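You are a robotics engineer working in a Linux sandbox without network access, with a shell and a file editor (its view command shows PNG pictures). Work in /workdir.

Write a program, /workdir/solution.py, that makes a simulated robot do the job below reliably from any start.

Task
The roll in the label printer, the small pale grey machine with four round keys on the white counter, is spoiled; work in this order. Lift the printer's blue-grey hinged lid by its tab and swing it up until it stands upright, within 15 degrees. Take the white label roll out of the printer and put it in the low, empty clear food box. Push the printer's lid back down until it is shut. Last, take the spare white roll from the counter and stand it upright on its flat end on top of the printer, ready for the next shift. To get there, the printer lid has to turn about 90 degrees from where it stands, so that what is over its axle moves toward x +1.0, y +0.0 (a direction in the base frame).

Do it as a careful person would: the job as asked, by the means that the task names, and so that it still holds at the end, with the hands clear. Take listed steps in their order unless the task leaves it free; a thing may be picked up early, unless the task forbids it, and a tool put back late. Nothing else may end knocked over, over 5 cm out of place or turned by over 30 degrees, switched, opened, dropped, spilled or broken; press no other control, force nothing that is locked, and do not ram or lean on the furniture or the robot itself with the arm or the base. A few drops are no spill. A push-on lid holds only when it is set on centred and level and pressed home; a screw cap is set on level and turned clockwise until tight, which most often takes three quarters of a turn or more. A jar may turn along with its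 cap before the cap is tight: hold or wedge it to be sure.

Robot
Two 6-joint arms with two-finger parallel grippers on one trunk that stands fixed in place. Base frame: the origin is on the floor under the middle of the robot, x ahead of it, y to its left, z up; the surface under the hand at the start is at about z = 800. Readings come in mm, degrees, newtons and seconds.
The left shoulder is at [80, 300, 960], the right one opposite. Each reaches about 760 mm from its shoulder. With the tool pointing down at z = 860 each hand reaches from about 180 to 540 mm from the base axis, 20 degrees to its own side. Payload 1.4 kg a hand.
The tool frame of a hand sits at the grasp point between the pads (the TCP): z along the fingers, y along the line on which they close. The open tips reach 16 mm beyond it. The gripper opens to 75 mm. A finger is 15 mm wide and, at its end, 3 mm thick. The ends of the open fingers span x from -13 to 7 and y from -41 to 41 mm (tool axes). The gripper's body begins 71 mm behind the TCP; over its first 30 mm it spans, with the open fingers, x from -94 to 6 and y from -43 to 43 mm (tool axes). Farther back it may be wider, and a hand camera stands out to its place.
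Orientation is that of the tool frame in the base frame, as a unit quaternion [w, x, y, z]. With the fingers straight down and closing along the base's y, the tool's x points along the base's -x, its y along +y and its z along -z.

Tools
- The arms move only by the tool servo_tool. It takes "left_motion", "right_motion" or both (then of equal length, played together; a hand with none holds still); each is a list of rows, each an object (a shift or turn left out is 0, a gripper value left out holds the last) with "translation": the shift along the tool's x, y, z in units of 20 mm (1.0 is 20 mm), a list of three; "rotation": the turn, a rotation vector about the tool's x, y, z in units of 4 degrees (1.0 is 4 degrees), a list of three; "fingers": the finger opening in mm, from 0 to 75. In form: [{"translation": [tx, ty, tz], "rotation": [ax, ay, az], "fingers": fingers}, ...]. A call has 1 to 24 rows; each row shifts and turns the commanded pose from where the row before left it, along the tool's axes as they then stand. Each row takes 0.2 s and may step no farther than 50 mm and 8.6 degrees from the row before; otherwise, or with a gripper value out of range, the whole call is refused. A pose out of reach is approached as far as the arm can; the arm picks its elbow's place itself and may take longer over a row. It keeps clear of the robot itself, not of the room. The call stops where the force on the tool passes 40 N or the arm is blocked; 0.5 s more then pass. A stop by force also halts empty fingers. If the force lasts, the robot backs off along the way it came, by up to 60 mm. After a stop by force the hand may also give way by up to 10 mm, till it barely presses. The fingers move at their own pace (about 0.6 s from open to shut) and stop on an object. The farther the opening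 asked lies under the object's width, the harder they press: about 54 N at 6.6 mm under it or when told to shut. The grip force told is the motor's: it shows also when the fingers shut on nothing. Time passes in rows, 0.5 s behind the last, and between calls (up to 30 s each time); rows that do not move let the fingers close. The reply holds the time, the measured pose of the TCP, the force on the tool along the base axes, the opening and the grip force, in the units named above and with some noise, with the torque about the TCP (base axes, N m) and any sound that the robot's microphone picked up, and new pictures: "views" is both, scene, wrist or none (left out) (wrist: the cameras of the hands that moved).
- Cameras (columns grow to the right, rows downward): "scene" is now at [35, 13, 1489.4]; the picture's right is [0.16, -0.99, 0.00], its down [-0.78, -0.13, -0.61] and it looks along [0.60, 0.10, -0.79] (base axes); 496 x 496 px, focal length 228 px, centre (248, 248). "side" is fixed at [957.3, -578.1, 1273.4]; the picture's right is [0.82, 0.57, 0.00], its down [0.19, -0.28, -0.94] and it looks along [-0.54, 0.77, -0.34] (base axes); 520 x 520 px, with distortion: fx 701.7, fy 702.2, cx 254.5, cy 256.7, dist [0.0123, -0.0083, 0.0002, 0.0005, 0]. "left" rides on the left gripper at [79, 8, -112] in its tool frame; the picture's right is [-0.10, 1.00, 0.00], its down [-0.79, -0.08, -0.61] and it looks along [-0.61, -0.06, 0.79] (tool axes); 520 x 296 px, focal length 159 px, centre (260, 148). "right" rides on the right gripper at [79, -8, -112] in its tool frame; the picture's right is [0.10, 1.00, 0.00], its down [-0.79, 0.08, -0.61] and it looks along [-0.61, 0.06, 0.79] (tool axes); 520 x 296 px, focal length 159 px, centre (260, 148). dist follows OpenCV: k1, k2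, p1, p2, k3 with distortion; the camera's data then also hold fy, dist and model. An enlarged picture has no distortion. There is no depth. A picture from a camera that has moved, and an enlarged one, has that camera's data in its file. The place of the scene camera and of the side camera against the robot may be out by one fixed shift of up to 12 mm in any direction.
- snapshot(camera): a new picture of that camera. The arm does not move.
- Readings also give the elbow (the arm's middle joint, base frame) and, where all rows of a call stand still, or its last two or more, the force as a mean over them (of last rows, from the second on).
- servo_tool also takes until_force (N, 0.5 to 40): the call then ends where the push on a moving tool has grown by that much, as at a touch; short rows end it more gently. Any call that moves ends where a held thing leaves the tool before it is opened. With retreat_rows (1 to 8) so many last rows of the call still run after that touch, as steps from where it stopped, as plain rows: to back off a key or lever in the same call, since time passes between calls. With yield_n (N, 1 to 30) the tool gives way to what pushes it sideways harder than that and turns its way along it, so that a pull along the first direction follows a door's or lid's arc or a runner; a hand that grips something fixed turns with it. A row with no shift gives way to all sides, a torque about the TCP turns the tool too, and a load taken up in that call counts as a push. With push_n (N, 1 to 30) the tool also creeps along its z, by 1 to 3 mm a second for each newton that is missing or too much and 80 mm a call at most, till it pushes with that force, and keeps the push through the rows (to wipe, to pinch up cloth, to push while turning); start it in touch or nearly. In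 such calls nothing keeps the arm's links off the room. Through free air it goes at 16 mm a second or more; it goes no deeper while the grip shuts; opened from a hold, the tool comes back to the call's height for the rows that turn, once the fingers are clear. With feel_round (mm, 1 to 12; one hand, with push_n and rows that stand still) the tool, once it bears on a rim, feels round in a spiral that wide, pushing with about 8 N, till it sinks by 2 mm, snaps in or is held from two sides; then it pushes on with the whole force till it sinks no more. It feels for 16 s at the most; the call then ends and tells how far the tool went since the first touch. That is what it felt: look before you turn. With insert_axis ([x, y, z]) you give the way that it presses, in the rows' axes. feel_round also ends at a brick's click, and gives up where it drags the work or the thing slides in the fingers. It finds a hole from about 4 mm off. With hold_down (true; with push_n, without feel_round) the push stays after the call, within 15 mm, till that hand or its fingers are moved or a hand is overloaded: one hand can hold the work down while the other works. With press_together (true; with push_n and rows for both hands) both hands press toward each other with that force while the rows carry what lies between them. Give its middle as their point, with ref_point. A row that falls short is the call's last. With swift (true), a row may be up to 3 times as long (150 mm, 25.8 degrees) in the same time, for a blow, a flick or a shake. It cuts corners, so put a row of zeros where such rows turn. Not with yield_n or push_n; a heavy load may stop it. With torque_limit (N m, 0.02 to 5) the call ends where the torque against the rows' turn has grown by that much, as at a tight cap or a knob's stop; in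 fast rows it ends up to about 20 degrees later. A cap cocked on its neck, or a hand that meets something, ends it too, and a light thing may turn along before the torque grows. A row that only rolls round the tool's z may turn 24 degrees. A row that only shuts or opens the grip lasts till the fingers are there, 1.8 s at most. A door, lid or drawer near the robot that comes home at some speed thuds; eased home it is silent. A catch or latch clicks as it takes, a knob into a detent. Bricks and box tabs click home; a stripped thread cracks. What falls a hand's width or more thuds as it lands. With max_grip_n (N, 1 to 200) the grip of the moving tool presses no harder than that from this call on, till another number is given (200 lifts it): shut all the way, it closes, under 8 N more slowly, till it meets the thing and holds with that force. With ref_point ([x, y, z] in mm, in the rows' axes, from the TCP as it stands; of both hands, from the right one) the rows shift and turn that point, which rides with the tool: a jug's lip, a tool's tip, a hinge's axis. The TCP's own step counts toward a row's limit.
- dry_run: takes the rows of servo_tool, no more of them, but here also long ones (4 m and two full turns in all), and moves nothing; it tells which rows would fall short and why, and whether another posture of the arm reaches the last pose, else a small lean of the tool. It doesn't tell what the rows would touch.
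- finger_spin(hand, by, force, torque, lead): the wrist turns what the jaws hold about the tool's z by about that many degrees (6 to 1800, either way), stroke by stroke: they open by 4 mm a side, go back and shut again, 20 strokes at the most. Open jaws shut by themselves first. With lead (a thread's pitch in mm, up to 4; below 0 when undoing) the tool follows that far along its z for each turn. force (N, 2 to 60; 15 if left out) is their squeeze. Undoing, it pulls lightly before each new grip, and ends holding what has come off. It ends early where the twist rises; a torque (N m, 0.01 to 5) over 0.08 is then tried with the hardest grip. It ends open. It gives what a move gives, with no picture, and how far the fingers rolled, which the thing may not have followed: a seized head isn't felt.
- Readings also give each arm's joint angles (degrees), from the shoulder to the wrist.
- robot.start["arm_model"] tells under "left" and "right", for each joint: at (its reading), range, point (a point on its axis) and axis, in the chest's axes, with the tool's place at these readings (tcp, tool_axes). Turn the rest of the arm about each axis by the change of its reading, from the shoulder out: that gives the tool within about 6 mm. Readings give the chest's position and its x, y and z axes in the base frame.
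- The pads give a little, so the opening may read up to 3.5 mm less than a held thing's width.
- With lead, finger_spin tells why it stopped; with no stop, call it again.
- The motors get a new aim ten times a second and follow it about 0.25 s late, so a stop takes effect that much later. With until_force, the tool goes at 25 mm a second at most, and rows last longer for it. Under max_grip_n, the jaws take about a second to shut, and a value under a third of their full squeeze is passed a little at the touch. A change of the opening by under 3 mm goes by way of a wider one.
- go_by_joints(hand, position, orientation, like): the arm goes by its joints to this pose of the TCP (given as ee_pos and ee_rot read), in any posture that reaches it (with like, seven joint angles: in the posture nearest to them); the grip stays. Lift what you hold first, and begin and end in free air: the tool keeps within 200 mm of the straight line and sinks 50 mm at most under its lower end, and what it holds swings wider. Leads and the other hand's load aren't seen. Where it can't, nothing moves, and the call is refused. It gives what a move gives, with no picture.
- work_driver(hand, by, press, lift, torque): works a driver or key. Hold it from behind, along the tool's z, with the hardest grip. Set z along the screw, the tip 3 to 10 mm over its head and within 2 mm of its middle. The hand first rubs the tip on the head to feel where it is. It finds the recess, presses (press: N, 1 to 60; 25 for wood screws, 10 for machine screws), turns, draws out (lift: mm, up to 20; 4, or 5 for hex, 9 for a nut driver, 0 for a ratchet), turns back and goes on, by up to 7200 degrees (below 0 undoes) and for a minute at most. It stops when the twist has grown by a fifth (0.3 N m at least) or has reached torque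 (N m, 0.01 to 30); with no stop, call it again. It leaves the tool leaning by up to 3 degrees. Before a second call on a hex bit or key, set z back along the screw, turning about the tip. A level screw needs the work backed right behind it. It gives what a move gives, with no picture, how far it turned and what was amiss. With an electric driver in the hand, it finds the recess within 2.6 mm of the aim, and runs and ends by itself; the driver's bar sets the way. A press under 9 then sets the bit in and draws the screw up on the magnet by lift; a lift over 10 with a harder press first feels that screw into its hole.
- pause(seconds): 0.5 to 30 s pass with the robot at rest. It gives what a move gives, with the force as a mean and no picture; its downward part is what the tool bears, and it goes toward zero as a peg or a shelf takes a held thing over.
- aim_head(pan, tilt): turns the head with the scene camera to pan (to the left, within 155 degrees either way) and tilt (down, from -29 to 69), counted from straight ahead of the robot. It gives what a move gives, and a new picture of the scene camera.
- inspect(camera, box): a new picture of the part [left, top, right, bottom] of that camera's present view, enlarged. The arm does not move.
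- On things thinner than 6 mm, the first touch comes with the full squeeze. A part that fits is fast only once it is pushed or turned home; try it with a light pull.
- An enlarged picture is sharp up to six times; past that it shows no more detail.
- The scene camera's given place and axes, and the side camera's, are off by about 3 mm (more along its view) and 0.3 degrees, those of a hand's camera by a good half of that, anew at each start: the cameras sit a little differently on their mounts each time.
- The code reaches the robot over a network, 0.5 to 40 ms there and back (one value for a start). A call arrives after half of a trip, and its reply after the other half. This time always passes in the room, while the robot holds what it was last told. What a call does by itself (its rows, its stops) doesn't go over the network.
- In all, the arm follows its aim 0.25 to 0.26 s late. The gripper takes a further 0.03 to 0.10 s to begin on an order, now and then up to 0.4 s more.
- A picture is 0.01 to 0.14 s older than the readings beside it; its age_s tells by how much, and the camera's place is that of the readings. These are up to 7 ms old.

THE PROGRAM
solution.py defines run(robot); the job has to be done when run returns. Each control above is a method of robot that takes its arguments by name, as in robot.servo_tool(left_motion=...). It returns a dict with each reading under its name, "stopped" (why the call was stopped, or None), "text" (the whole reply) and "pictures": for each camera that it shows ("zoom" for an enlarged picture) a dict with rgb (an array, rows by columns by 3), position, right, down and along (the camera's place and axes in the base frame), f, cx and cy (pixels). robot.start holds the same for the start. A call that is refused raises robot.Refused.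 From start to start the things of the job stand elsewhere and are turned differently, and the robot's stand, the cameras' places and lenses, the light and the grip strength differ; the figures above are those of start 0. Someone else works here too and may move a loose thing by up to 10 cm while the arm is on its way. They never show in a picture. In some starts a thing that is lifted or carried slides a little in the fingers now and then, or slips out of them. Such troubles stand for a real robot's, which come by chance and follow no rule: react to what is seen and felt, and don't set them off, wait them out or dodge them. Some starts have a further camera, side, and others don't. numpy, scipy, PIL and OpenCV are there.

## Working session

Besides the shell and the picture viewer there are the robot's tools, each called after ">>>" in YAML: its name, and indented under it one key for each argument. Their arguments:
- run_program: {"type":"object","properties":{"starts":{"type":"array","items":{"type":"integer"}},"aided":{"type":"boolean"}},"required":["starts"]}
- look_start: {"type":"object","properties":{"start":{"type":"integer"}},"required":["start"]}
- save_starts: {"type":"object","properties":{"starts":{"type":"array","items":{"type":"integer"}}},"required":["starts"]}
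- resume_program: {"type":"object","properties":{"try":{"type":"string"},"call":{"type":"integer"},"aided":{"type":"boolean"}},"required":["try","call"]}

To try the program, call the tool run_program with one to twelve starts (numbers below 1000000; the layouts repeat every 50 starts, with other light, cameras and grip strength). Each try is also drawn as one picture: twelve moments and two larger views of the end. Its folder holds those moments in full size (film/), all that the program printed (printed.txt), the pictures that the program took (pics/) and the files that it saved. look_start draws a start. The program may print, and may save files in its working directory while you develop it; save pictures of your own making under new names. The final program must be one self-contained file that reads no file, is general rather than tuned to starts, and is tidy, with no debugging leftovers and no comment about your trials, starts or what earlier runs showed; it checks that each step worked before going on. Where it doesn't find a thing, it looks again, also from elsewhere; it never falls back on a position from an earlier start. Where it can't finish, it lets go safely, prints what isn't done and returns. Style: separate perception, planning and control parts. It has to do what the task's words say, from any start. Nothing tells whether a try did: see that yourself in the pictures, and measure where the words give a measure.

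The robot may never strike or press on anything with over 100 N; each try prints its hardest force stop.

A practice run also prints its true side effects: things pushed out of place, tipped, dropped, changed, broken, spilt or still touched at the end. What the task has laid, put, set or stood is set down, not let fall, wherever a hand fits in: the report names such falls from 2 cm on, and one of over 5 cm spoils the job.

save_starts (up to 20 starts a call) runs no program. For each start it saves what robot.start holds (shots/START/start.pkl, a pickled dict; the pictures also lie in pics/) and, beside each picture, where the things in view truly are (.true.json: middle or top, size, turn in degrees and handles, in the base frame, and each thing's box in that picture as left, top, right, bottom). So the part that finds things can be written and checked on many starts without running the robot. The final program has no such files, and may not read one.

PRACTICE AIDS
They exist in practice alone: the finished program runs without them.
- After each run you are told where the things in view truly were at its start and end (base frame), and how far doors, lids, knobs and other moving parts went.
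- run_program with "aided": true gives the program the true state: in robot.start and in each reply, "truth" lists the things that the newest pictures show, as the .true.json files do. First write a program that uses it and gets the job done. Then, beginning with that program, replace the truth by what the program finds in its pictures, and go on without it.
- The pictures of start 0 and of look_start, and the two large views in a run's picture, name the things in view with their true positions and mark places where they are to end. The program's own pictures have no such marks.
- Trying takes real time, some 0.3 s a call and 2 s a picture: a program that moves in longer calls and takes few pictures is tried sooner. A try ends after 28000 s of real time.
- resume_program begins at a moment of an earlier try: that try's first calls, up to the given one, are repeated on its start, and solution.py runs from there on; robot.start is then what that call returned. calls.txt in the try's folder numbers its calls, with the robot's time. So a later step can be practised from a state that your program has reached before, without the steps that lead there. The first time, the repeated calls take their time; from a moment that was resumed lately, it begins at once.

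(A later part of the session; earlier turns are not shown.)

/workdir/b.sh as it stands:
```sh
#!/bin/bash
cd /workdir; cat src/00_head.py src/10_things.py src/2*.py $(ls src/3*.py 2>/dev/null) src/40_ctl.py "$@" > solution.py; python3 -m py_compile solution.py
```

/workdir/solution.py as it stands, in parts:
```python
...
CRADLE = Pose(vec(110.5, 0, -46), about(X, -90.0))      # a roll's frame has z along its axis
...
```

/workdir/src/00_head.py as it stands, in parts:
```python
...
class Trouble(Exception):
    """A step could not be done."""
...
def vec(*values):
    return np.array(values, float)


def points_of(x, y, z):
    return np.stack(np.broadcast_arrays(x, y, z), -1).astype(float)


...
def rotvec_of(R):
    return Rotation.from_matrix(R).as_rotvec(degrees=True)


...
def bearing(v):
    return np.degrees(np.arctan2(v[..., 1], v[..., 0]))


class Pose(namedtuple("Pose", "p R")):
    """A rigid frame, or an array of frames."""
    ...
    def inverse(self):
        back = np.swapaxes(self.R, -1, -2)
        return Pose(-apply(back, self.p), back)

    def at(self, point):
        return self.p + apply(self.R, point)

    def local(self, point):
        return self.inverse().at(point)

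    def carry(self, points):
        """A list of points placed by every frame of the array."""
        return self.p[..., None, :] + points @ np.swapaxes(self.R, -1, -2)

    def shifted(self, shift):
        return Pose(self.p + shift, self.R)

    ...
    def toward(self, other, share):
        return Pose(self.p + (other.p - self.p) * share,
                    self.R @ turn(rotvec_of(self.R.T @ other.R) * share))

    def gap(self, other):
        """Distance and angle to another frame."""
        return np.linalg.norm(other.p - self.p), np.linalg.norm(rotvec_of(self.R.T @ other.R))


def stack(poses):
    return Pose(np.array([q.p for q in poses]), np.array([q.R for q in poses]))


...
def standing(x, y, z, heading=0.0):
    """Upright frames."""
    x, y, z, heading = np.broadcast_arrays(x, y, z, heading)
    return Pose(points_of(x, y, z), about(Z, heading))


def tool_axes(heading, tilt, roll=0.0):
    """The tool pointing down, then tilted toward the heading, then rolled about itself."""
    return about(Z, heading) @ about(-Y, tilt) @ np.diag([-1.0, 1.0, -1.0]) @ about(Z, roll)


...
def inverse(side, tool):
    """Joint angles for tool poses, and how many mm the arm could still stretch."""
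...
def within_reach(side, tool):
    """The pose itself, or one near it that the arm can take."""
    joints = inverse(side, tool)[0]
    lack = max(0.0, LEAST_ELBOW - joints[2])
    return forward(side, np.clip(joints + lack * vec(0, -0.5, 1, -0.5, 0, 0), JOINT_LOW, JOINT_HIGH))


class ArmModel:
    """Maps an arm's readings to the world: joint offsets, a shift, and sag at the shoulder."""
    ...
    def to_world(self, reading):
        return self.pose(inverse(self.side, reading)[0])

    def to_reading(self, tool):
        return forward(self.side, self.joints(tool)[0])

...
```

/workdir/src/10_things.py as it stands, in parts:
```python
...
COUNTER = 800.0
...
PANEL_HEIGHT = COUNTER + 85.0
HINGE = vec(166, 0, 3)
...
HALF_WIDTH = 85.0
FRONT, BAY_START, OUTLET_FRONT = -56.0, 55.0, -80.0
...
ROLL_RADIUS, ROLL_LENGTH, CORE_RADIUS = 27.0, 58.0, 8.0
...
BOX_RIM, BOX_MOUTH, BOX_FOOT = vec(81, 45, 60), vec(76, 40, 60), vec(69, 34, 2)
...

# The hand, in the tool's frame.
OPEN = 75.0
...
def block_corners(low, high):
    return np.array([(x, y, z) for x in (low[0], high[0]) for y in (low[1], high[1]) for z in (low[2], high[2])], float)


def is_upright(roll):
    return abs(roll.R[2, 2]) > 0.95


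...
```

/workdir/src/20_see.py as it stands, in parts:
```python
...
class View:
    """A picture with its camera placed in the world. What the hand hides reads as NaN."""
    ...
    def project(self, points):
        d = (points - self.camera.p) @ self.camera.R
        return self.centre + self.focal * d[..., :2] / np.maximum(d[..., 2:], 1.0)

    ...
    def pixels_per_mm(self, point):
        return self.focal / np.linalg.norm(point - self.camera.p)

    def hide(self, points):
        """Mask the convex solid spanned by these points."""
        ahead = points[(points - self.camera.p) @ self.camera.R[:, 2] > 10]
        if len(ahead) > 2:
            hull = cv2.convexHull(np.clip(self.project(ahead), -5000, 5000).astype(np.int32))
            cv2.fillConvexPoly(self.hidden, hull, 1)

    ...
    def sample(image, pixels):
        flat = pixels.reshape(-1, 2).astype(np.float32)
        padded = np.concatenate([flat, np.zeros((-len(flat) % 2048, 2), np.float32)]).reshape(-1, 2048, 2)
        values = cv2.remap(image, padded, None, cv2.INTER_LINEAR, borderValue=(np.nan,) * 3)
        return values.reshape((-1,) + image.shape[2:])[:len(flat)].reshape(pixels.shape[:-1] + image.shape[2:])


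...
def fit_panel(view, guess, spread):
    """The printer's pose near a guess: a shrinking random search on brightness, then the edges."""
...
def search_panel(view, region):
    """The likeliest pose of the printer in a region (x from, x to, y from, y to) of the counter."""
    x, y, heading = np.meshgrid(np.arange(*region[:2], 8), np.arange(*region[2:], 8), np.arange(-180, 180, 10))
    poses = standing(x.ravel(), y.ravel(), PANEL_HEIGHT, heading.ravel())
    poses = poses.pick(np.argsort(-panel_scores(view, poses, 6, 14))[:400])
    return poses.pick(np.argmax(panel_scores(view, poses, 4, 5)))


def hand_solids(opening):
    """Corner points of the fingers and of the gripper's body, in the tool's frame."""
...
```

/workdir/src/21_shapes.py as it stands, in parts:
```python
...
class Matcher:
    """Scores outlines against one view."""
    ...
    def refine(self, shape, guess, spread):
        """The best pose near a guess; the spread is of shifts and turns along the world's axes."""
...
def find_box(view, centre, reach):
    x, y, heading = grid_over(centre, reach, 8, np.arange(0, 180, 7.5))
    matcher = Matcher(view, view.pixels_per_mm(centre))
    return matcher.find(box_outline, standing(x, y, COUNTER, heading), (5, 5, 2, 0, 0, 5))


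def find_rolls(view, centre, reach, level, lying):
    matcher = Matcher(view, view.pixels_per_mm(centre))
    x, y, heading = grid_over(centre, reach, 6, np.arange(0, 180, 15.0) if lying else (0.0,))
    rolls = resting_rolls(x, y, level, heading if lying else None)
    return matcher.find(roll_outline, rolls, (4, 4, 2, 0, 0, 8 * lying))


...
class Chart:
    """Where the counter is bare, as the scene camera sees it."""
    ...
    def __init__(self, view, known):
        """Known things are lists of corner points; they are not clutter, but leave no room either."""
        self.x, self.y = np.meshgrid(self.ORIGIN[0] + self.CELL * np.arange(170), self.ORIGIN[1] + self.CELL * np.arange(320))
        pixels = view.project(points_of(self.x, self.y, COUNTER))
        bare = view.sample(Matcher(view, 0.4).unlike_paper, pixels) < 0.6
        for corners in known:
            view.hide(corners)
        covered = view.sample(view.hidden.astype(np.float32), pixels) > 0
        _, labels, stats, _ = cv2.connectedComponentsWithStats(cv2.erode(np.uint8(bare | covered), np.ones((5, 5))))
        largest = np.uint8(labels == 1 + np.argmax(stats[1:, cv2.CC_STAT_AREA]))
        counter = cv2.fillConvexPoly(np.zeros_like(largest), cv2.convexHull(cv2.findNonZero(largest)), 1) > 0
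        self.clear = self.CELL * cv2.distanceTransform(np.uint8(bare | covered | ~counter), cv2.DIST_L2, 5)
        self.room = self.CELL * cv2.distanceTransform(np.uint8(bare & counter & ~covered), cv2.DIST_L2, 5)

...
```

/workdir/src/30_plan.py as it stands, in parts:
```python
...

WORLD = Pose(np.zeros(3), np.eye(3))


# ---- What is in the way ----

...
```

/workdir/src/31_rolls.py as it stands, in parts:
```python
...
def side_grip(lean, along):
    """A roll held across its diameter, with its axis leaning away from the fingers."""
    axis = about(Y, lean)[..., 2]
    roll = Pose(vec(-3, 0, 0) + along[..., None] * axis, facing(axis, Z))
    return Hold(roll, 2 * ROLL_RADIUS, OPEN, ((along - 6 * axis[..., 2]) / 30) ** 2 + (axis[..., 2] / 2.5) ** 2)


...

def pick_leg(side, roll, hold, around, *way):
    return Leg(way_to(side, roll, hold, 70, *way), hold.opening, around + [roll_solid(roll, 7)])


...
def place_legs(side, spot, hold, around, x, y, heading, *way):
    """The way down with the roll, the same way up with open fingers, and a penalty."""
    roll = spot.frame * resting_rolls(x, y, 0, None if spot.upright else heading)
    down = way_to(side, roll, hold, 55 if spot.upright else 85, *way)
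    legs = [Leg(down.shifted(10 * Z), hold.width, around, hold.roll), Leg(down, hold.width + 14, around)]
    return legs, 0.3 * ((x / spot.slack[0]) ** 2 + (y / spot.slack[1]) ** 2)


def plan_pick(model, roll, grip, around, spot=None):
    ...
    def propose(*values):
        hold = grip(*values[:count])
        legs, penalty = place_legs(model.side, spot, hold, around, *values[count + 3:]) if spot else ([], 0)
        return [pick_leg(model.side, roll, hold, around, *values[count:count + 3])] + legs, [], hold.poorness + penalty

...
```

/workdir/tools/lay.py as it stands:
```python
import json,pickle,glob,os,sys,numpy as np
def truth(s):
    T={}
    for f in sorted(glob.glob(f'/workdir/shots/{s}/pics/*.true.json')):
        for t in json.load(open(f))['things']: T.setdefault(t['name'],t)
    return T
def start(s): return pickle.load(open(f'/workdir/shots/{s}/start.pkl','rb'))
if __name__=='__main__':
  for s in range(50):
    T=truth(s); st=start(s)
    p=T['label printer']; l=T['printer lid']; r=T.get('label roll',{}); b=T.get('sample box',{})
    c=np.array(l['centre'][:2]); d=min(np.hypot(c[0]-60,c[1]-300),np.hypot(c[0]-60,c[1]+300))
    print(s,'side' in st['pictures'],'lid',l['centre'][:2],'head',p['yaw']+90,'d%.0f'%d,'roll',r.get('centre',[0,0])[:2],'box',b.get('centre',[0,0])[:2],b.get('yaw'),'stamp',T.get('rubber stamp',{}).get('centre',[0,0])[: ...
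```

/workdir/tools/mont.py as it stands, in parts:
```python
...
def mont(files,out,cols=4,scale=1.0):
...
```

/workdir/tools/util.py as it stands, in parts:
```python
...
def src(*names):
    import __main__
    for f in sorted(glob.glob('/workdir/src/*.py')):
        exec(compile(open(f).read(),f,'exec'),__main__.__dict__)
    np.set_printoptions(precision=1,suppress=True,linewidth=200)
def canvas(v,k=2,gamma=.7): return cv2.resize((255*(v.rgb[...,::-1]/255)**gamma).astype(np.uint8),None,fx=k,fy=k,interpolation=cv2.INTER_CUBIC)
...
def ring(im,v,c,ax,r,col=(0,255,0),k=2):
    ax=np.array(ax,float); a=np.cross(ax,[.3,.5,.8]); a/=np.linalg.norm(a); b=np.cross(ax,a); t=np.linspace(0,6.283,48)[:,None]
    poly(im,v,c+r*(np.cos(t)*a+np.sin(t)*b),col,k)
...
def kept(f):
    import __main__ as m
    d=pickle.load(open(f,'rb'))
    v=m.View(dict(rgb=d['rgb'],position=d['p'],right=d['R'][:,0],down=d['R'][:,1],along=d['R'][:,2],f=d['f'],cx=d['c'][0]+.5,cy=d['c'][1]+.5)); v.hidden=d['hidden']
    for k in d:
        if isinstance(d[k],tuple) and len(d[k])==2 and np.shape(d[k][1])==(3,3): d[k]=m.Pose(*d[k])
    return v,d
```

```bash
cd /workdir && python3 tools/lay.py | tr -d '[]' | sed 's/\.0//g'; cat runs/011_start82/log.txt | tail -22; python3 -c "
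import sys; sys.path.insert(0,'tools')
from lay import *
for k,v in truth(0).items(): print(v)
"
```

```text
0 True lid 592, 70 head 0 d580 roll 570, -72 box 601, 271 99 stamp 650, -140 170, 245, 85 800
1 True lid 590, -64 head -76 d580 roll 502, -339 box 489, 300 -176 stamp 700, -190 170, 245, 85 800
2 True lid 549, -13 head 23 d567 roll 378, -240 box 417, 168 -3 stamp 600, -240 170, 245, 85 800
3 True lid 546, -5 head 1 d569 roll 519, -187 box 561, 231 74 stamp 600, -190 170, 245, 85 800
4 True lid 542, 20 head 0 d557 roll 534, -211 box 459, 386 40 stamp 600, -190 170, 245, 85 800
5 True lid 564, 13 head 18 d580 roll 470, -345 box 477, 318 -56 stamp 650, -240 170, 245, 85 800
6 True lid 637, -36 head -30 d635 roll 449, -230 box 461, 287 -97 stamp 700, -190 170, 245, 85 800
7 True lid 471, 31 head 73 d491 roll 511, -230 box 455, 243 -41 stamp 600, -240 170, 245, 85 800
8 True lid 525, 19 head 7 d543 roll 456, -252 box 475, 398 26 stamp 600, -190 170, 245, 85 800
9 True lid 491, 62 head 3 d492 roll 472, -134 box 473, 274 -49 stamp 550, -140 170, 245, 85 800
10 True lid 598, -115 head 9 d569 roll 602, -279 box 490, 251 -21 stamp 700, -290 170, 245, 85 800
11 True lid 592, 20 head 0 d601 roll 508, -148 box 511, 334 -122 stamp 650, -190 170, 245, 85 800
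12 True lid 473, -40 head -9 d488 roll 417, -243 box 515, 240 -77 stamp 550, -190 170, 245, 85 800
13 True lid 690, 7 head -22 d695 roll 546, -273 box 552, 287 169 stamp 750, -140 170, 245, 85 800
14 True lid 596, 3 head 1 d613 roll 491, -274 box 587, 273 -99 stamp 650, -140 170, 245, 85 800
15 True lid 630, -3 head -2 d643 roll 536, -348 box 539, 290 21 stamp 700, -190 170, 245, 85 800
16 True lid 488, -49 head -14 d496 roll 440, -270 box 501, 275 141 stamp 600, -140 170, 245, 85 800
17 True lid 645, -54 head -4 d635 roll 461, -340 box 560, 289 164 stamp 700, -290 170, 245, 85 800
18 True lid 554, 17 head -6 d569 roll 563, -131 box 550, 309 -122 stamp 650, -140 170, 245, 85 800
19 True lid 562, -77 head -51 d549 roll 499, -253 box 496, 258 -91 stamp 700, -290 170, 245, 85 800
20 True lid 493, -34 head -11 d508 roll 419, -300 box 461, 364 -59 stamp 600, -190 170, 245, 85 800
21 True lid 557, 30 head 5 d566 roll 466, -128 box 407, 271 158 stamp 600, -190 170, 245, 85 800
22 True lid 592, 143 head 28 d555 roll 417, -189 box 537, 383 -6 stamp 650, -190 170, 245, 85 800
23 True lid 569, -38 head -29 d572 roll 487, -187 box 535, 307 -158 stamp 650, -190 170, 245, 85 800
24 True lid 497, 101 head 56 d480 roll 468, -286 box 456, 305 172 stamp 600, -190 170, 245, 85 800
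25 True lid 582, 17 head -3 d594 roll 511, -247 box 472, 355 81 stamp 650, -140 170, 245, 85 800
26 True lid 571, 31 head -18 d577 roll 477, -181 box 584, 318 121 stamp 650, -140 170, 245, 85 800
27 True lid 604, 93 head 23 d582 roll 576, -205 box 487, 309 129 stamp 700, -190 170, 245, 85 800
28 True lid 591, 153 head 23 d551 roll 421, -319 box 531, 363 -172 stamp 650, -190 170, 245, 85 800
29 True lid 518, 73 head -50 d511 roll 368, -143 box 415, 377 -142 stamp 600, -190 170, 245, 85 800
30 True lid 573, 11 head 21 d589 roll 565, -208 box 472, 304 -166 stamp 650, -190 170, 245, 85 800
31 True lid 582, -37 head -36 d585 roll 444, -309 box 630, 249 32 stamp 700, -190 170, 245, 85 800
32 True lid 574, 122 head 73 d544 roll 570, -158 box 484, 358 154 stamp 650, -140 170, 245, 85 800
33 True lid 648, -64 head -17 d634 roll 504, -234 box 586, 228 -75 stamp 750, -240 170, 245, 85 800
34 True lid 485, 13 head 38 d513 roll 478, -339 box 455, 242 117 stamp 600, -240 170, 245, 85 800
35 True lid 488, -29 head -13 d507 roll 357, -204 box 518, 270 108 stamp 550, -190 170, 245, 85 800
36 True lid 487, -98 head 73 d472 roll 503, -351 box 577, 326 -114 stamp 650, -240 170, 245, 85 800
37 True lid 559, 55 head 3 d556 roll 375, -87 box 486, 342 171 stamp 600, -140 170, 245, 85 800
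38 True lid 535, 12 head -17 d555 roll 412, -341 box 483, 263 49 stamp 600, -190 170, 245, 85 800
39 True lid 550, 51 head 14 d550 roll 469, -242 box 504, 360 -15 stamp 600, -190 170, 245, 85 800
40 True lid 542, -30 head 0 d552 roll 519, -178 box 405, 177 -122 stamp 600, -240 170, 245, 85 800
41 True lid 560, -48 head -8 d560 roll 592, -225 box 439, 249 -144 stamp 650, -240 170, 245, 85 800
42 True lid 543, -30 head -28 d553 roll 422, -305 box 506, 322 127 stamp 650, -190 170, 245, 85 800
43 True lid 578, -6 head 15 d596 roll 466, -289 box 529, 313 44 stamp 650, -240 170, 245, 85 800
44 True lid 514, -103 head -53 d495 roll 440, -323 box 586, 236 11 stamp 650, -240 170, 245, 85 800
45 True lid 602, 37 head -14 d602 roll 483, -282 box 538, 286 -6 stamp 700, -190 170, 245, 85 800
46 True lid 477, 52 head 3 d485 roll 354, -245 box 484, 313 152 stamp 600, -190 170, 245, 85 800
47 True lid 665, 11 head -3 d670 roll 467, -331 box 589, 233 -144 stamp 700, -190 170, 245, 85 800
48 True lid 494, 100 head 13 d478 roll 433, -151 box 411, 280 -4 stamp 600, -140 170, 245, 85 800
49 True lid 492, -6 head -75 d523 roll 423, -134 box 578, 365 105 stamp 600, -140 170, 245, 85 800
time_s: 26.1
left_ee_pos: [618.0, 334.5, 973.8]
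left_ee_rot: [0.27, -0.231, 0.933, 0.056]
left_wrist_force: [-8.4, -0.3, -1.8]
left_torque: [0.04, -0.05, -0.06]
left_grip_width: 75.0
left_grasp_force: 0.1
left_joint angles: [-1.6, 58.5, 0.0, 20.9, 70.9, 102.5, 22.9]
left_elbow: [305.1, 307.1, 1098.1]
left hand out of reach, approached as far as the arm can: row 5 (row 5: the arm can't take that pose from this posture; short by 25.0 mm and 0.0 degrees)
right_ee_pos: [528.8, -186.5, 965.1]
right_ee_rot: [0.255, -0.294, 0.918, 0.076]
right_wrist_force: [-3.9, 0.4, -1.9]
right_torque: [-0.02, -0.03, -0.04]
right_grip_width: 75.0
right_grasp_force: 0.1
right_joint angles: [11.5, 29.6, 0.0, 72.8, 48.8, 78.5, -21.0]
right_elbow: [207.0, -270.1, 1189.9]
left joints allow a turn about the tool's z of: [0.0, -10.0]
chest position: [0.1, -0.0, 960.2]
chest axes: [[1.0, 0.0, 0.0], [0.0, 1.0, 0.0], [0.0, 0.0, 1.0]]
head pan, tilt: [17.6, 43.5]
{'name': 'printer lid', 'centre': [592.0, 70.0, 889.0], 'handles': [[547.0, 70.0, 901.0]], 'moves': 'turns', 'axis': [0.0, 1.0, 0.0], 'pivot': [651.0, 70.0, 888.0], 'now': -0.0, 'shut_open': [0.0, 105.0], 'box': [65, 228, 180, 261]}
{'name': 'sample box', 'centre': [601.0, 271.0, 830.0], 'size': [162.0, 90.0, 61.0], 'yaw': 99.0, 'tilt': 0, 'foot_top_z': [800.0, 861.0], 'box': [219, 182, 292, 221]}
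{'name': 'label roll', 'centre': [570.0, -72.0, 829.0], 'size': [54.0, 54.0, 58.0], 'yaw': 114.0, 'tilt': 0, 'foot_top_z': [800.0, 858.0]}
{'name': 'label printer', 'centre': [527.0, 70.0, 842.0], 'size': [170.0, 245.0, 85.0], 'yaw': -90.0, 'tilt': 0, 'foot_top_z': [800.0, 885.0], 'box': [0, 135, 180, 233]}
{'name': 'biscuit price key', 'centre': [468.0, 126.0, 887.0], 'handles': [[468.0, 126.0, 888.0]], 'moves': 'slides', 'axis': [0.0, 0.0, -1.0], 'now': -0.0, 'shut_open': [0.0, 2.0], 'box': [109, 194, 132, 207]}
{'name': 'rusk price key', 'centre': [468.0, 89.0, 887.0], 'handles': [[468.0, 89.0, 888.0]], 'moves': 'slides', 'axis': [0.0, 0.0, -1.0], 'now': -0.0, 'shut_open': [0.0, 2.0], 'box': [80, 196, 104, 209]}
{'name': 'ink pad', 'centre': [650.0, -280.0, 808.0], 'size': [110.0, 144.0, 16.0], 'yaw': -90.0, 'tilt': 0, 'foot_top_z': [800.0, 816.0], 'box': [0, 206, 69, 240]}
{'name': 'sweets price key', 'centre': [468.0, 51.0, 887.0], 'handles': [[468.0, 51.0, 888.0]], 'moves': 'slides', 'axis': [0.0, 0.0, -1.0], 'now': -0.0, 'shut_open': [0.0, 2.0], 'box': [51, 198, 76, 211]}
{'name': 'print key', 'centre': [468.0, 14.0, 887.0], 'handles': [[468.0, 14.0, 888.0]], 'moves': 'slides', 'axis': [0.0, 0.0, -1.0], 'now': -0.0, 'shut_open': [0.0, 2.0], 'box': [22, 200, 49, 213]}
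{'name': 'rubber stamp', 'centre': [650.0, -140.0, 839.0], 'size': [62.0, 32.0, 78.0], 'yaw': -90.0, 'tilt': 0, 'foot_top_z': [800.0, 878.0], 'handles': [[650.0, -140.0, 861.0]], 'box': [55, 238, 78, 256]}
{'name': 'left counter drawer', 'centre': [570.0, 210.0, 645.0], 'handles': [[357.0, 210.0, 680.0]], 'moves': 'slides', 'axis': [-1.0, 0.0, 0.0], 'now': 0.0, 'shut_open': [0.0, 380.0], 'box': [50, 49, 395, 97]}
{'name': 'right counter drawer', 'centre': [570.0, -470.0, 645.0], 'handles': [[357.0, -470.0, 680.0]], 'moves': 'slides', 'axis': [-1.0, 0.0, 0.0], 'now': 0.0, 'shut_open': [0.0, 380.0], 'box': [0, 84, 84, 103]}
{'name': 'shop scale tare button', 'centre': [746.0, 310.0, 864.0], 'handles': [[746.0, 310.0, 866.0]], 'moves': 'slides', 'axis': [0.51, 0.0, -0.86], 'now': -0.0, 'shut_open': [0.0, 2.0]}
{'name': 'old price card', 'centre': [747.0, -290.0, 800.0], 'size': [127.0, 76.0, 0.0], 'yaw': -90.0, 'tilt': 0, 'foot_top_z': [800.0, 800.0], 'box': [46, 238, 80, 245]}
{'name': 'microfibre cloth', 'centre': [571.0, -631.0, 803.0], 'corners': [[726.0, -793.0, 803.0], [728.0, -470.0, 805.0], [405.0, -461.0, 803.0], [403.0, -785.0, 804.0]], 'top_z': 806.0, 'own_corners': [[405.0, -461.0, 803.0], [403.0, -785.0, 804.0], [726.0, -793.0, 803.0], [728.0, -470.0, 805.0]], 'lies_open': 1.0}
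{'name': 'empty roll core', 'centre': [725.0, -95.0, 808.0], 'size': [16.0, 16.0, 58.0], 'yaw': -150.0, 'tilt': 90, 'foot_top_z': [800.0, 816.0]}
```

```bash
cd /workdir && cat tools/mont.py; python3 -c "
import cv2,numpy as np
ims=[cv2.imread('runs/011_start63/pics/%s.png'%n) for n in ('006_scene','007_zoom','008_zoom','009_zoom')]
print([i.shape for i in ims])
ims=[cv2.resize(i,(496,496)) for i in ims]
cv2.imwrite('view/a.png',np.vstack([np.hstack(ims[:2]),np.hstack(ims[2:])]))"
```

```text
import sys,cv2,numpy as np
def mont(files,out,cols=4,scale=1.0):
    ims=[cv2.imread(f) if isinstance(f,str) else f for f in files]
    ims=[cv2.resize(i,None,fx=scale,fy=scale,interpolation=cv2.INTER_CUBIC if scale>1 else cv2.INTER_AREA) for i in ims]
    h=max(i.shape[0] for i in ims); w=max(i.shape[1] for i in ims)
    rows=(len(ims)+cols-1)//cols
    M=np.zeros((rows*h,cols*w,3),np.uint8)
    for k,i in enumerate(ims):
        r,c=divmod(k,cols); M[r*h:r*h+i.shape[0],c*w:c*w+i.shape[1]]=i
    cv2.imwrite(out,M)
if __name__=='__main__':
    mont(sys.argv[4:],sys.argv[1],int(sys.argv[2]),float(sys.argv[3]))
[(496, 496, 3), (496, 496, 3), (496, 496, 3), (496, 496, 3)]
```

View /workdir/view/a.png

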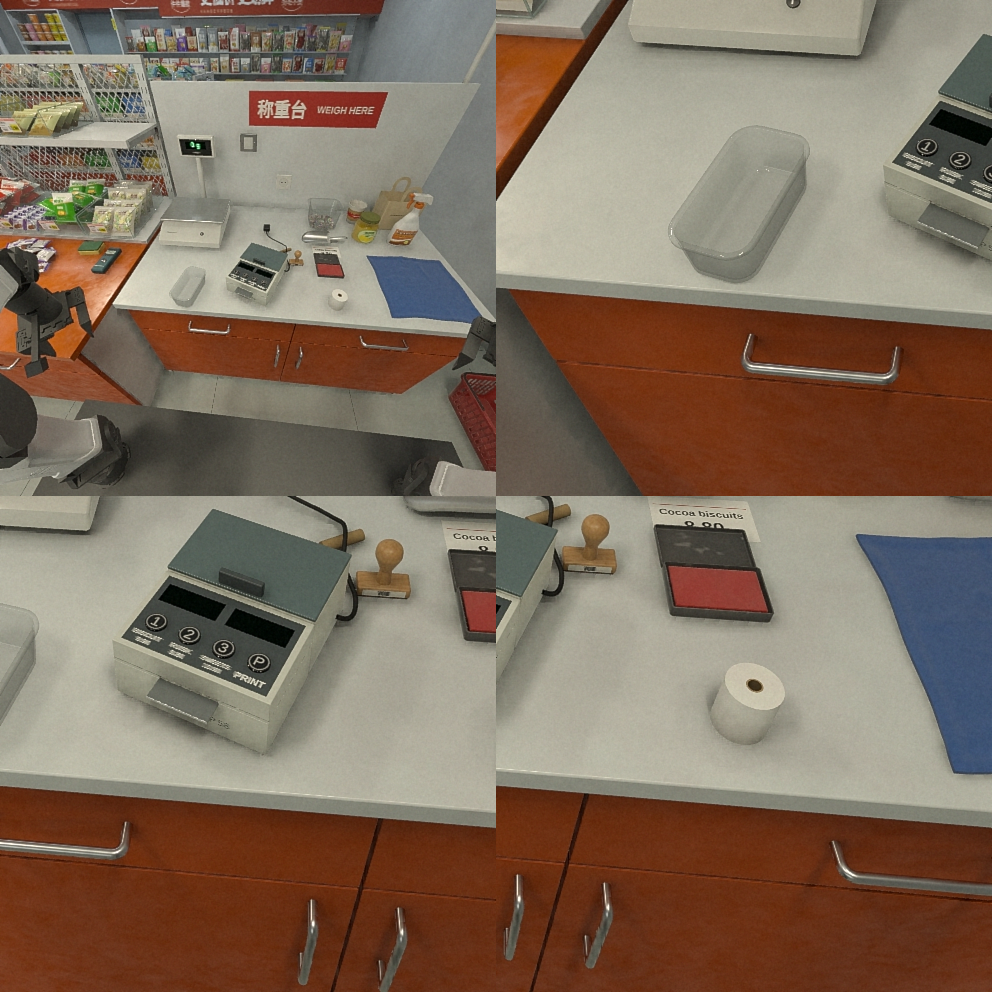

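```bash
cd /workdir && python3 - <<'E'
import re
p='src/20_see.py'; s=open(p).read()
s=s.replace('''    def hide(self, points):
        """Mask the convex solid''','''    def box_around(self, points):
        """The part of the picture, of the picture's own shape, that shows these points."""
        size = vec(*self.grey.shape[::-1])
        pixels = np.clip(self.project(points), 0, size)
        extent = size * np.clip((np.ptp(pixels, axis=0) / size).max(), 1 / 6, 1)
        corner = np.clip((pixels.min(0) + pixels.max(0) - extent) / 2, 0, size - extent)
        return [int(round(v)) for v in (*corner, *(corner + extent))]

    def hide(self, points):
        """Mask the convex solid''')
s=s.rstrip('\n')+'\n\n\n'
open(p,'w').write(s)
p='src/00_head.py'; s=open(p).read()
s=s.replace('''def stack(poses):''','''WORLD = Pose(np.zeros(3), np.eye(3))


def stack(poses):''')
s=s.replace('''def tool_axes(''','''def levelled(pose):
    return standing(*pose.p, bearing(pose.R[:, 0]))


def tool_axes(''')
open(p,'w').write(s)
p='src/30_plan.py'; s=open(p).read()
s=s.replace('''WORLD = Pose(np.zeros(3), np.eye(3))


# ---- What is''','''# ---- What is''')
open(p,'w').write(s)
p='src/31_rolls.py'; s=open(p).read()
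s=s.replace('''((along - 6 * axis[..., 2]) / 30) ** 2 + (axis[..., 2] / 2.5) ** 2)''','''((along - 8 * axis[..., 2]) / 30) ** 2 + ((lean - 38) / 110) ** 2)''')
s=s.replace('''    return legs, 0.3 * ((x / spot.slack[0]) ** 2 + (y / spot.slack[1]) ** 2)''','''    return legs, 0.3 * ((x / spot.slack[0]) ** 2 + (y / spot.slack[1]) ** 2) + oddness(*way)''')
s=s.replace('''def pick_leg(''','''def oddness(flip, spin, slant):
    return (spin / 200) ** 2 + ((slant - 0.4) / 4) ** 2


def pick_leg(''')
s=s.replace('''        hold = grip(*values[:count])
        legs, penalty = place_legs(model.side, spot, hold, around, *values[count + 3:]) if spot else ([], 0)
        return [pick_leg(model.side, roll, hold, around, *values[count:count + 3])] + legs, [], hold.poorness + penalty''','''        hold, way = grip(*values[:count]), values[count:count + 3]
        legs, penalty = place_legs(model.side, spot, hold, around, *values[count + 3:]) if spot else ([], 0)
        return [pick_leg(model.side, roll, hold, around, *way)] + legs, [], hold.poorness + oddness(*way) + penalty''')
open(p,'w').write(s)
p='src/10_things.py'; s=open(p).read()
s=s.replace('''def is_upright(''','''def region(centre, reach, height=ROLL_LENGTH):
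    """Corners of a square on a level surface, and of the space above it."""
    return centre + block_corners((-reach, -reach, 0), (reach, reach, height))


def is_upright(''')
s=s.replace('''# The hand, in the tool's frame.''','''PRINTER_CORNERS = ((OUTLET_FRONT, -HALF_WIDTH, COUNTER - PANEL_HEIGHT), (HINGE[0], HALF_WIDTH, 5))

# The hand, in the tool's frame.''')
open(p,'w').write(s)
E
cat > src/40_ctl.py <<'E'
# ======================================================================================
# Control
# ======================================================================================

ROW_SHIFT, ROW_TURN, ROWS_PER_CALL = 20.0, 4.0, 24
FREE_STEP, CARRY_STEP, NEAR_STEP, FINE_STEP = 30.0, 18.0, 8.0, 4.0
HEAD_TILT = 52.0


def spread_out(start, waypoints, step):
    """Poses along straight lines through the waypoints, no farther apart than a step."""
    poses = []
    for end in waypoints:
        distance, angle = start.gap(end)
        count = max(1, math.ceil(max(distance / step, angle / min(7.0, 1.0 + step / 4))))
        poses += [start.toward(end, k / count) for k in range(1, count + 1)]
        start = end
    return poses


class Head:
    """The scene camera."""

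    def __init__(self, robot):
        self.robot, self.correction, self.picture, self.pan = robot, WORLD, None, None

    def aim(self, pan):
        if pan != self.pan:
            self.pan, self.picture = pan, self.robot.aim_head(pan=pan, tilt=HEAD_TILT)["pictures"]["scene"]

    def look(self, points):
        """An enlarged picture of these points."""
        box = View(self.picture, self.correction).box_around(points)
        return View(self.robot.inspect(camera="scene", box=box)["pictures"]["zoom"], self.correction)


class Arm:
    """Moves one arm through world poses and keeps its latest readings."""

    def __init__(self, robot, side):
        self.robot, self.side, self.model = robot, side, ArmModel(side)
        self.reply = robot.start
        self.first_reading = self.reading()
        self.command = self.reading()       # the servo's own aim, in the readings' frame
        self.aim = self.pose()              # where the tool should be, in the world
        self.trim = np.zeros(3)             # lead of the command that makes up for friction
        self.opening = OPEN
        self.hold = None
        self.way_out = []                   # poses that lead back to free air

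    def value(self, name):
        return self.reply[f"{self.side}_{name}"]

    def reading(self):
        w, x, y, z = self.value("ee_rot")
        return Pose(vec(*self.value("ee_pos")), Rotation.from_quat([x, y, z, w]).as_matrix())

    def pose(self):
        return self.model.to_world(self.reading())

    def width(self):
        return self.value("grip_width")

    def holds(self, width):
        return abs(self.width() - (width - 1)) < 6

    def _send(self, commands, fingers=None, **options):
        """Run commanded poses, one a row. Returns why the arm stopped, if it did."""
        for first in range(0, len(commands), ROWS_PER_CALL):
            rows = []
            for command in commands[first:first + ROWS_PER_CALL]:
                step = self.command.inverse() * command
                rows.append({"translation": (step.p / ROW_SHIFT).tolist(),
                             "rotation": (rotvec_of(step.R) / ROW_TURN).tolist()})
                if fingers is not None:
                    rows[-1]["fingers"] = float(fingers)
                self.command = command
            self.reply = self.robot.servo_tool(**{f"{self.side}_motion": rows}, **options)
            if self.reply["stopped"] or "out of reach" in self.reply["text"]:
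                self.command, self.aim, self.trim = self.reading(), self.pose(), np.zeros(3)
                return self.reply["stopped"] or "out of reach"
        return None

    def follow(self, waypoints, step=FREE_STEP, **options):
        """Move through world poses. Returns why the arm stopped early, if it did."""
        targets = [within_reach(self.side, self.model.to_reading(pose).shifted(self.trim)) for pose in waypoints]
        self.aim = waypoints[-1]
        return self._send(spread_out(self.command, targets, step), **options)

    def move(self, waypoints, step=FREE_STEP, **options):
        """Move through world poses where nothing should be in the way."""
        stopped = self.follow(waypoints, step, **options)
        if stopped:
            raise Trouble(f"the {self.side} arm was stopped: {stopped}")

    def settle(self, tolerance=1.2, tries=4):
        """Lead the command until the soft joints have brought the tool to its aim."""
        for _ in range(tries):
            miss = self.aim.p - self.pose().p
            if np.linalg.norm(miss) < tolerance:
                break
            self.trim = np.clip(self.trim + miss, -10, 10)
            self.move([self.aim, self.aim], FINE_STEP)

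    def enter(self, way):
        """Follow a way into a tight place, correcting as it goes."""
        for k, pose in enumerate(way):
            self.way_out = way[:max(k, 1)][::-1]
            self.move([pose], NEAR_STEP)
            self.settle(tries=4 if k in (0, len(way) - 2) else 1)

    def leave(self):
        way, self.way_out = self.way_out, []
        if way:
            self.move(way, NEAR_STEP)

    def set_fingers(self, opening, rows=4, **options):
        if opening != self.opening:
            self.opening = opening
            self._send([self.command] * rows, opening, **options)

    def grip(self, force, width):
        """Shut the fingers with a limited force on something of a known width."""
        self.set_fingers(0.0, 7, max_grip_n=force)
        if not self.holds(width):
            raise Trouble(f"the {self.side} hand closed to {self.width():.0f} mm instead of {width:.0f} mm")

    def learn(self, in_tool, in_world, covariance):
        self.model.learn(self.reading(), in_tool, in_world, covariance)
        self.aim = self.model.to_world(self.command.shifted(-self.trim))

    def look(self, points):
        """An enlarged picture of these points by the hand camera, with the hand masked."""
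        self._send([self.command] * 2)
        tool = self.pose()
        box = View(self.robot.start["pictures"][self.side], tool * self.first_reading.inverse()).box_around(points)
        view = View(self.robot.inspect(camera=self.side, box=box)["pictures"]["zoom"], tool * self.reading().inverse())
        for solid in hand_solids(self.width()):
            view.hide(tool.carry(solid))
        return view


E
cat > /tmp/t1.py <<'E'
exec(open('/workdir/tools/util.py').read()); src()
import time
for s in (63,71,82):
    v,d=kept(f'/workdir/runs/011_start{s}/scene.pkl')
    z,_=kept(f'/workdir/runs/011_start{s}/zoom1.pkl')
    t=time.time(); g=search_panel(v,(330,720,-300,300)); t1=time.time()-t
    t=time.time(); f=fit_panel(z,g,(8,8,6,.3,.3,4)); t2=time.time()-t
    print(s,g.p,bearing(g.R[:,0]),f.pose.p,f.support,t1,t2)
    T={t['name']:t for t in d['truth']}
    b,_=kept(f'/workdir/runs/011_start{s}/zoom0.pkl'); t=time.time(); m=find_box(b,vec(510,290,800),170); print('box',[(x.pose.p,round(x.score,2)) for x in m[:3]],T['sample box']['centre'],time.time()-t)
    r,_=kept(f'/workdir/runs/011_start{s}/zoom2.pkl'); t=time.time(); m2=find_rolls(r,vec(510,-260,800),190,800,False); print('roll',[(x.pose.p,round(x.score,2)) for x in m2[:3]],T['label roll']['centre'],time.time()-t)
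    P=levelled(f.pose)
    ch=Chart(v,[P.carry(block_corners(*PRINTER_CORNERS)),m[0].pose.carry(block_corners(-BOX_RIM*vec(1,1,0),BOX_RIM)),region(m2[0].pose.p-29*Z,30)])
    top=v.sample(v.rgb,v.project(points_of(ch.x,ch.y,800)))
    im=np.hstack([np.nan_to_num(top)[...,::-1],np.dstack([np.clip(ch.clear*4,0,255)]*3),np.dstack([np.clip(ch.room*3,0,255)]*3)]).astype(np.uint8)
    cv2.imwrite(f'/tmp/c{s}.png',im)
mont([f'/tmp/c{s}.png' for s in (63,71,82)],'/workdir/view/a.png',2,1.0)
E
python3 /tmp/t1.py
```

```text
63 [594.  44. 885.] -20.0 [592.8  44.8 888. ] 1.0 1.404332160949707 0.44762110710144043
box [(array([552.4, 284.7, 804.5]), np.float64(0.75)), (array([537.2, 288.6, 803.2]), np.float64(0.5)), (array([519.2, 292.3, 803.2]), np.float64(0.44))] [552.0, 287.0, 830.0] 1.2959482669830322
roll [(array([ 549. , -277.3,  830.3]), np.float64(0.85)), (array([ 552.5, -279.4,  825.8]), np.float64(0.83)), (array([ 522.7, -256.1,  829.7]), np.float64(0.19))] [546.0, -273.0, 829.0] 0.31501269340515137
71 [450.  28. 885.] 10.0 [443.6  27.5 890.9] 1.0 1.4730212688446045 0.47470736503601074
box [(array([400.8, 280.7, 804.2]), np.float64(0.79)), (array([407.2, 280.8, 797.9]), np.float64(0.68)), (array([336.1, 332.5, 799.3]), np.float64(0.5))] [407.0, 271.0, 830.0] 1.319840431213379
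roll [(array([ 462.3, -122. ,  829.7]), np.float64(1.02)), (array([ 678.6, -108.2,  829.1]), np.float64(0.24)), (array([ 432.2, -109. ,  828.6]), np.float64(0.24))] [466.0, -128.0, 829.0] 0.357144832611084
82 [554.  28. 885.] 70.0 [547.9  27.6 893. ] 0.9965986394557823 1.5357468128204346 0.4557363986968994
box [(array([490.5, 368.5, 803.2]), np.float64(0.7)), (array([505.2, 364.1, 800.7]), np.float64(0.44)), (array([476.5, 417.1, 800.5]), np.float64(0.42))] [484.0, 358.0, 830.0] 1.2377240657806396
roll [(array([ 580.4, -152.3,  830. ]), np.float64(0.98)), (array([ 579.2, -151.5,  831.4]), np.float64(0.97)), (array([635. , -66.7, 827.8]), np.float64(0.25))] [570.0, -158.0, 829.0] 0.3994717597961426
```

View /workdir/view/a.png

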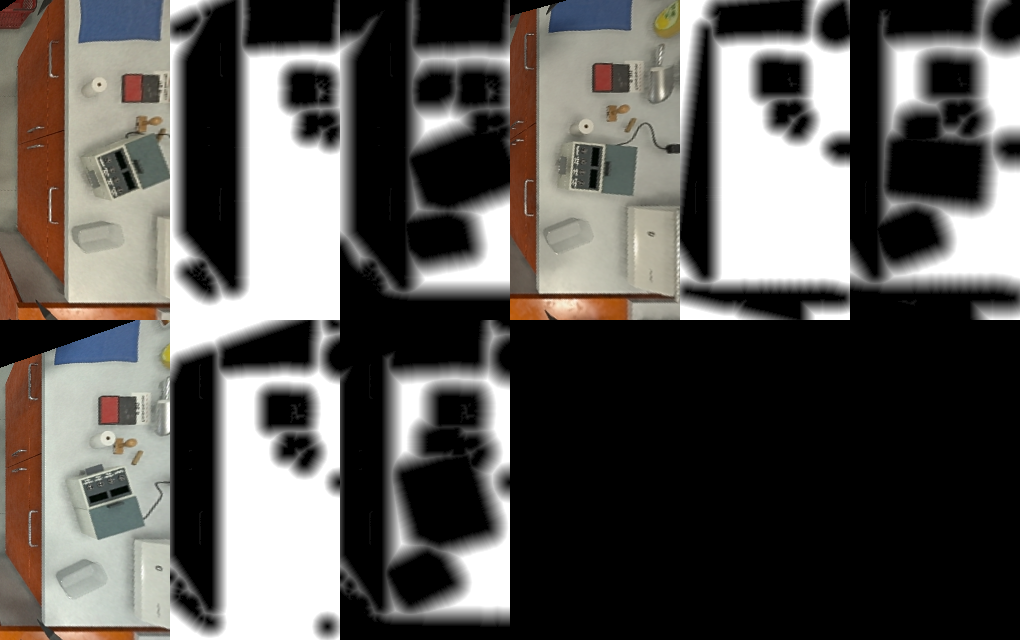

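```bash
cd /workdir && python3 - <<'E'
p='src/21_shapes.py'; s=open(p).read()
a=s.index("        _, labels, stats, _ = cv2.connected"); b=s.index("        self.clear = ")
s=s[:a]+'''        cabinet = ((~bare & ~covered)[abs(self.y[:, 0]) < 350].mean(0) > 0.75) & (self.x[0] < 600)
        counter = self.x > self.x[0][cabinet].max(initial=self.ORIGIN[0]) + 8
'''+s[b:]
open(p,'w').write(s)
E
cat > /tmp/t2.py <<'E'
exec(open('/workdir/tools/util.py').read()); src()
ims=[]
for k in range(4):
    v,d=kept(f'/workdir/runs/010_start46/v{k}.pkl'); P=d['P']
    im=canvas(v,1,.8)
    m=Matcher(v,v.pixels_per_mm(P.at(CRADLE.p)))
    r=m.refine(roll_outline,P*CRADLE,(4,4,4,1,1,1)); print(P.local(r.pose.p),r.score)
    for e in (1,-1): ring(im,v,(P*CRADLE).at(vec(0,0,29*e)),P.R[:,1],27,k=1)
    ims.append(im)
mont(ims,'/workdir/view/a.png',2,1.0)
E
python3 /tmp/t2.py; ls runs/010_start46/pics; tail -25 runs/010_start46/log.txt | cut -c1-600 | grep -n "label roll"
```

```text
[113.5   1.5 -42. ] 0.6978974081931686
[106.4   3.2 -45. ] 0.9233160073711196
[112.5   0.6 -47.7] 0.6172808093337423
[114.6   3.6 -50.1] 0.9301292660312609
000_left.json
000_left.png
000_right.json
000_right.png
000_scene.json
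000_scene.png
000_side.json
000_side.png
006_zoom.json
006_zoom.png
011_zoom.json
011_zoom.png
015_zoom.json
015_zoom.png
018_zoom.json
018_zoom.png
043_zoom.json
043_zoom.png
046_zoom.json
046_zoom.png
050_zoom.json
050_zoom.png
055_zoom.json
055_zoom.png
058_zoom.json
058_zoom.png
062_zoom.json
062_zoom.png
066_zoom.json
066_zoom.png
068_zoom.json
068_zoom.png
069_zoom.json
069_zoom.png
085_zoom.json
085_zoom.png
088_zoom.json
088_zoom.png
091_zoom.json
091_zoom.png
105_zoom.json
105_zoom.png
108_zoom.json
108_zoom.png
111_zoom.json
111_zoom.png
125_zoom.json
125_zoom.png
127_zoom.json
127_zoom.png
131_zoom.json
131_zoom.png
145_zoom.json
145_zoom.png
147_zoom.json
147_zoom.png
150_zoom.json
150_zoom.png
162_zoom.json
162_zoom.png
164_zoom.json
164_zoom.png
168_zoom.json
168_zoom.png
```

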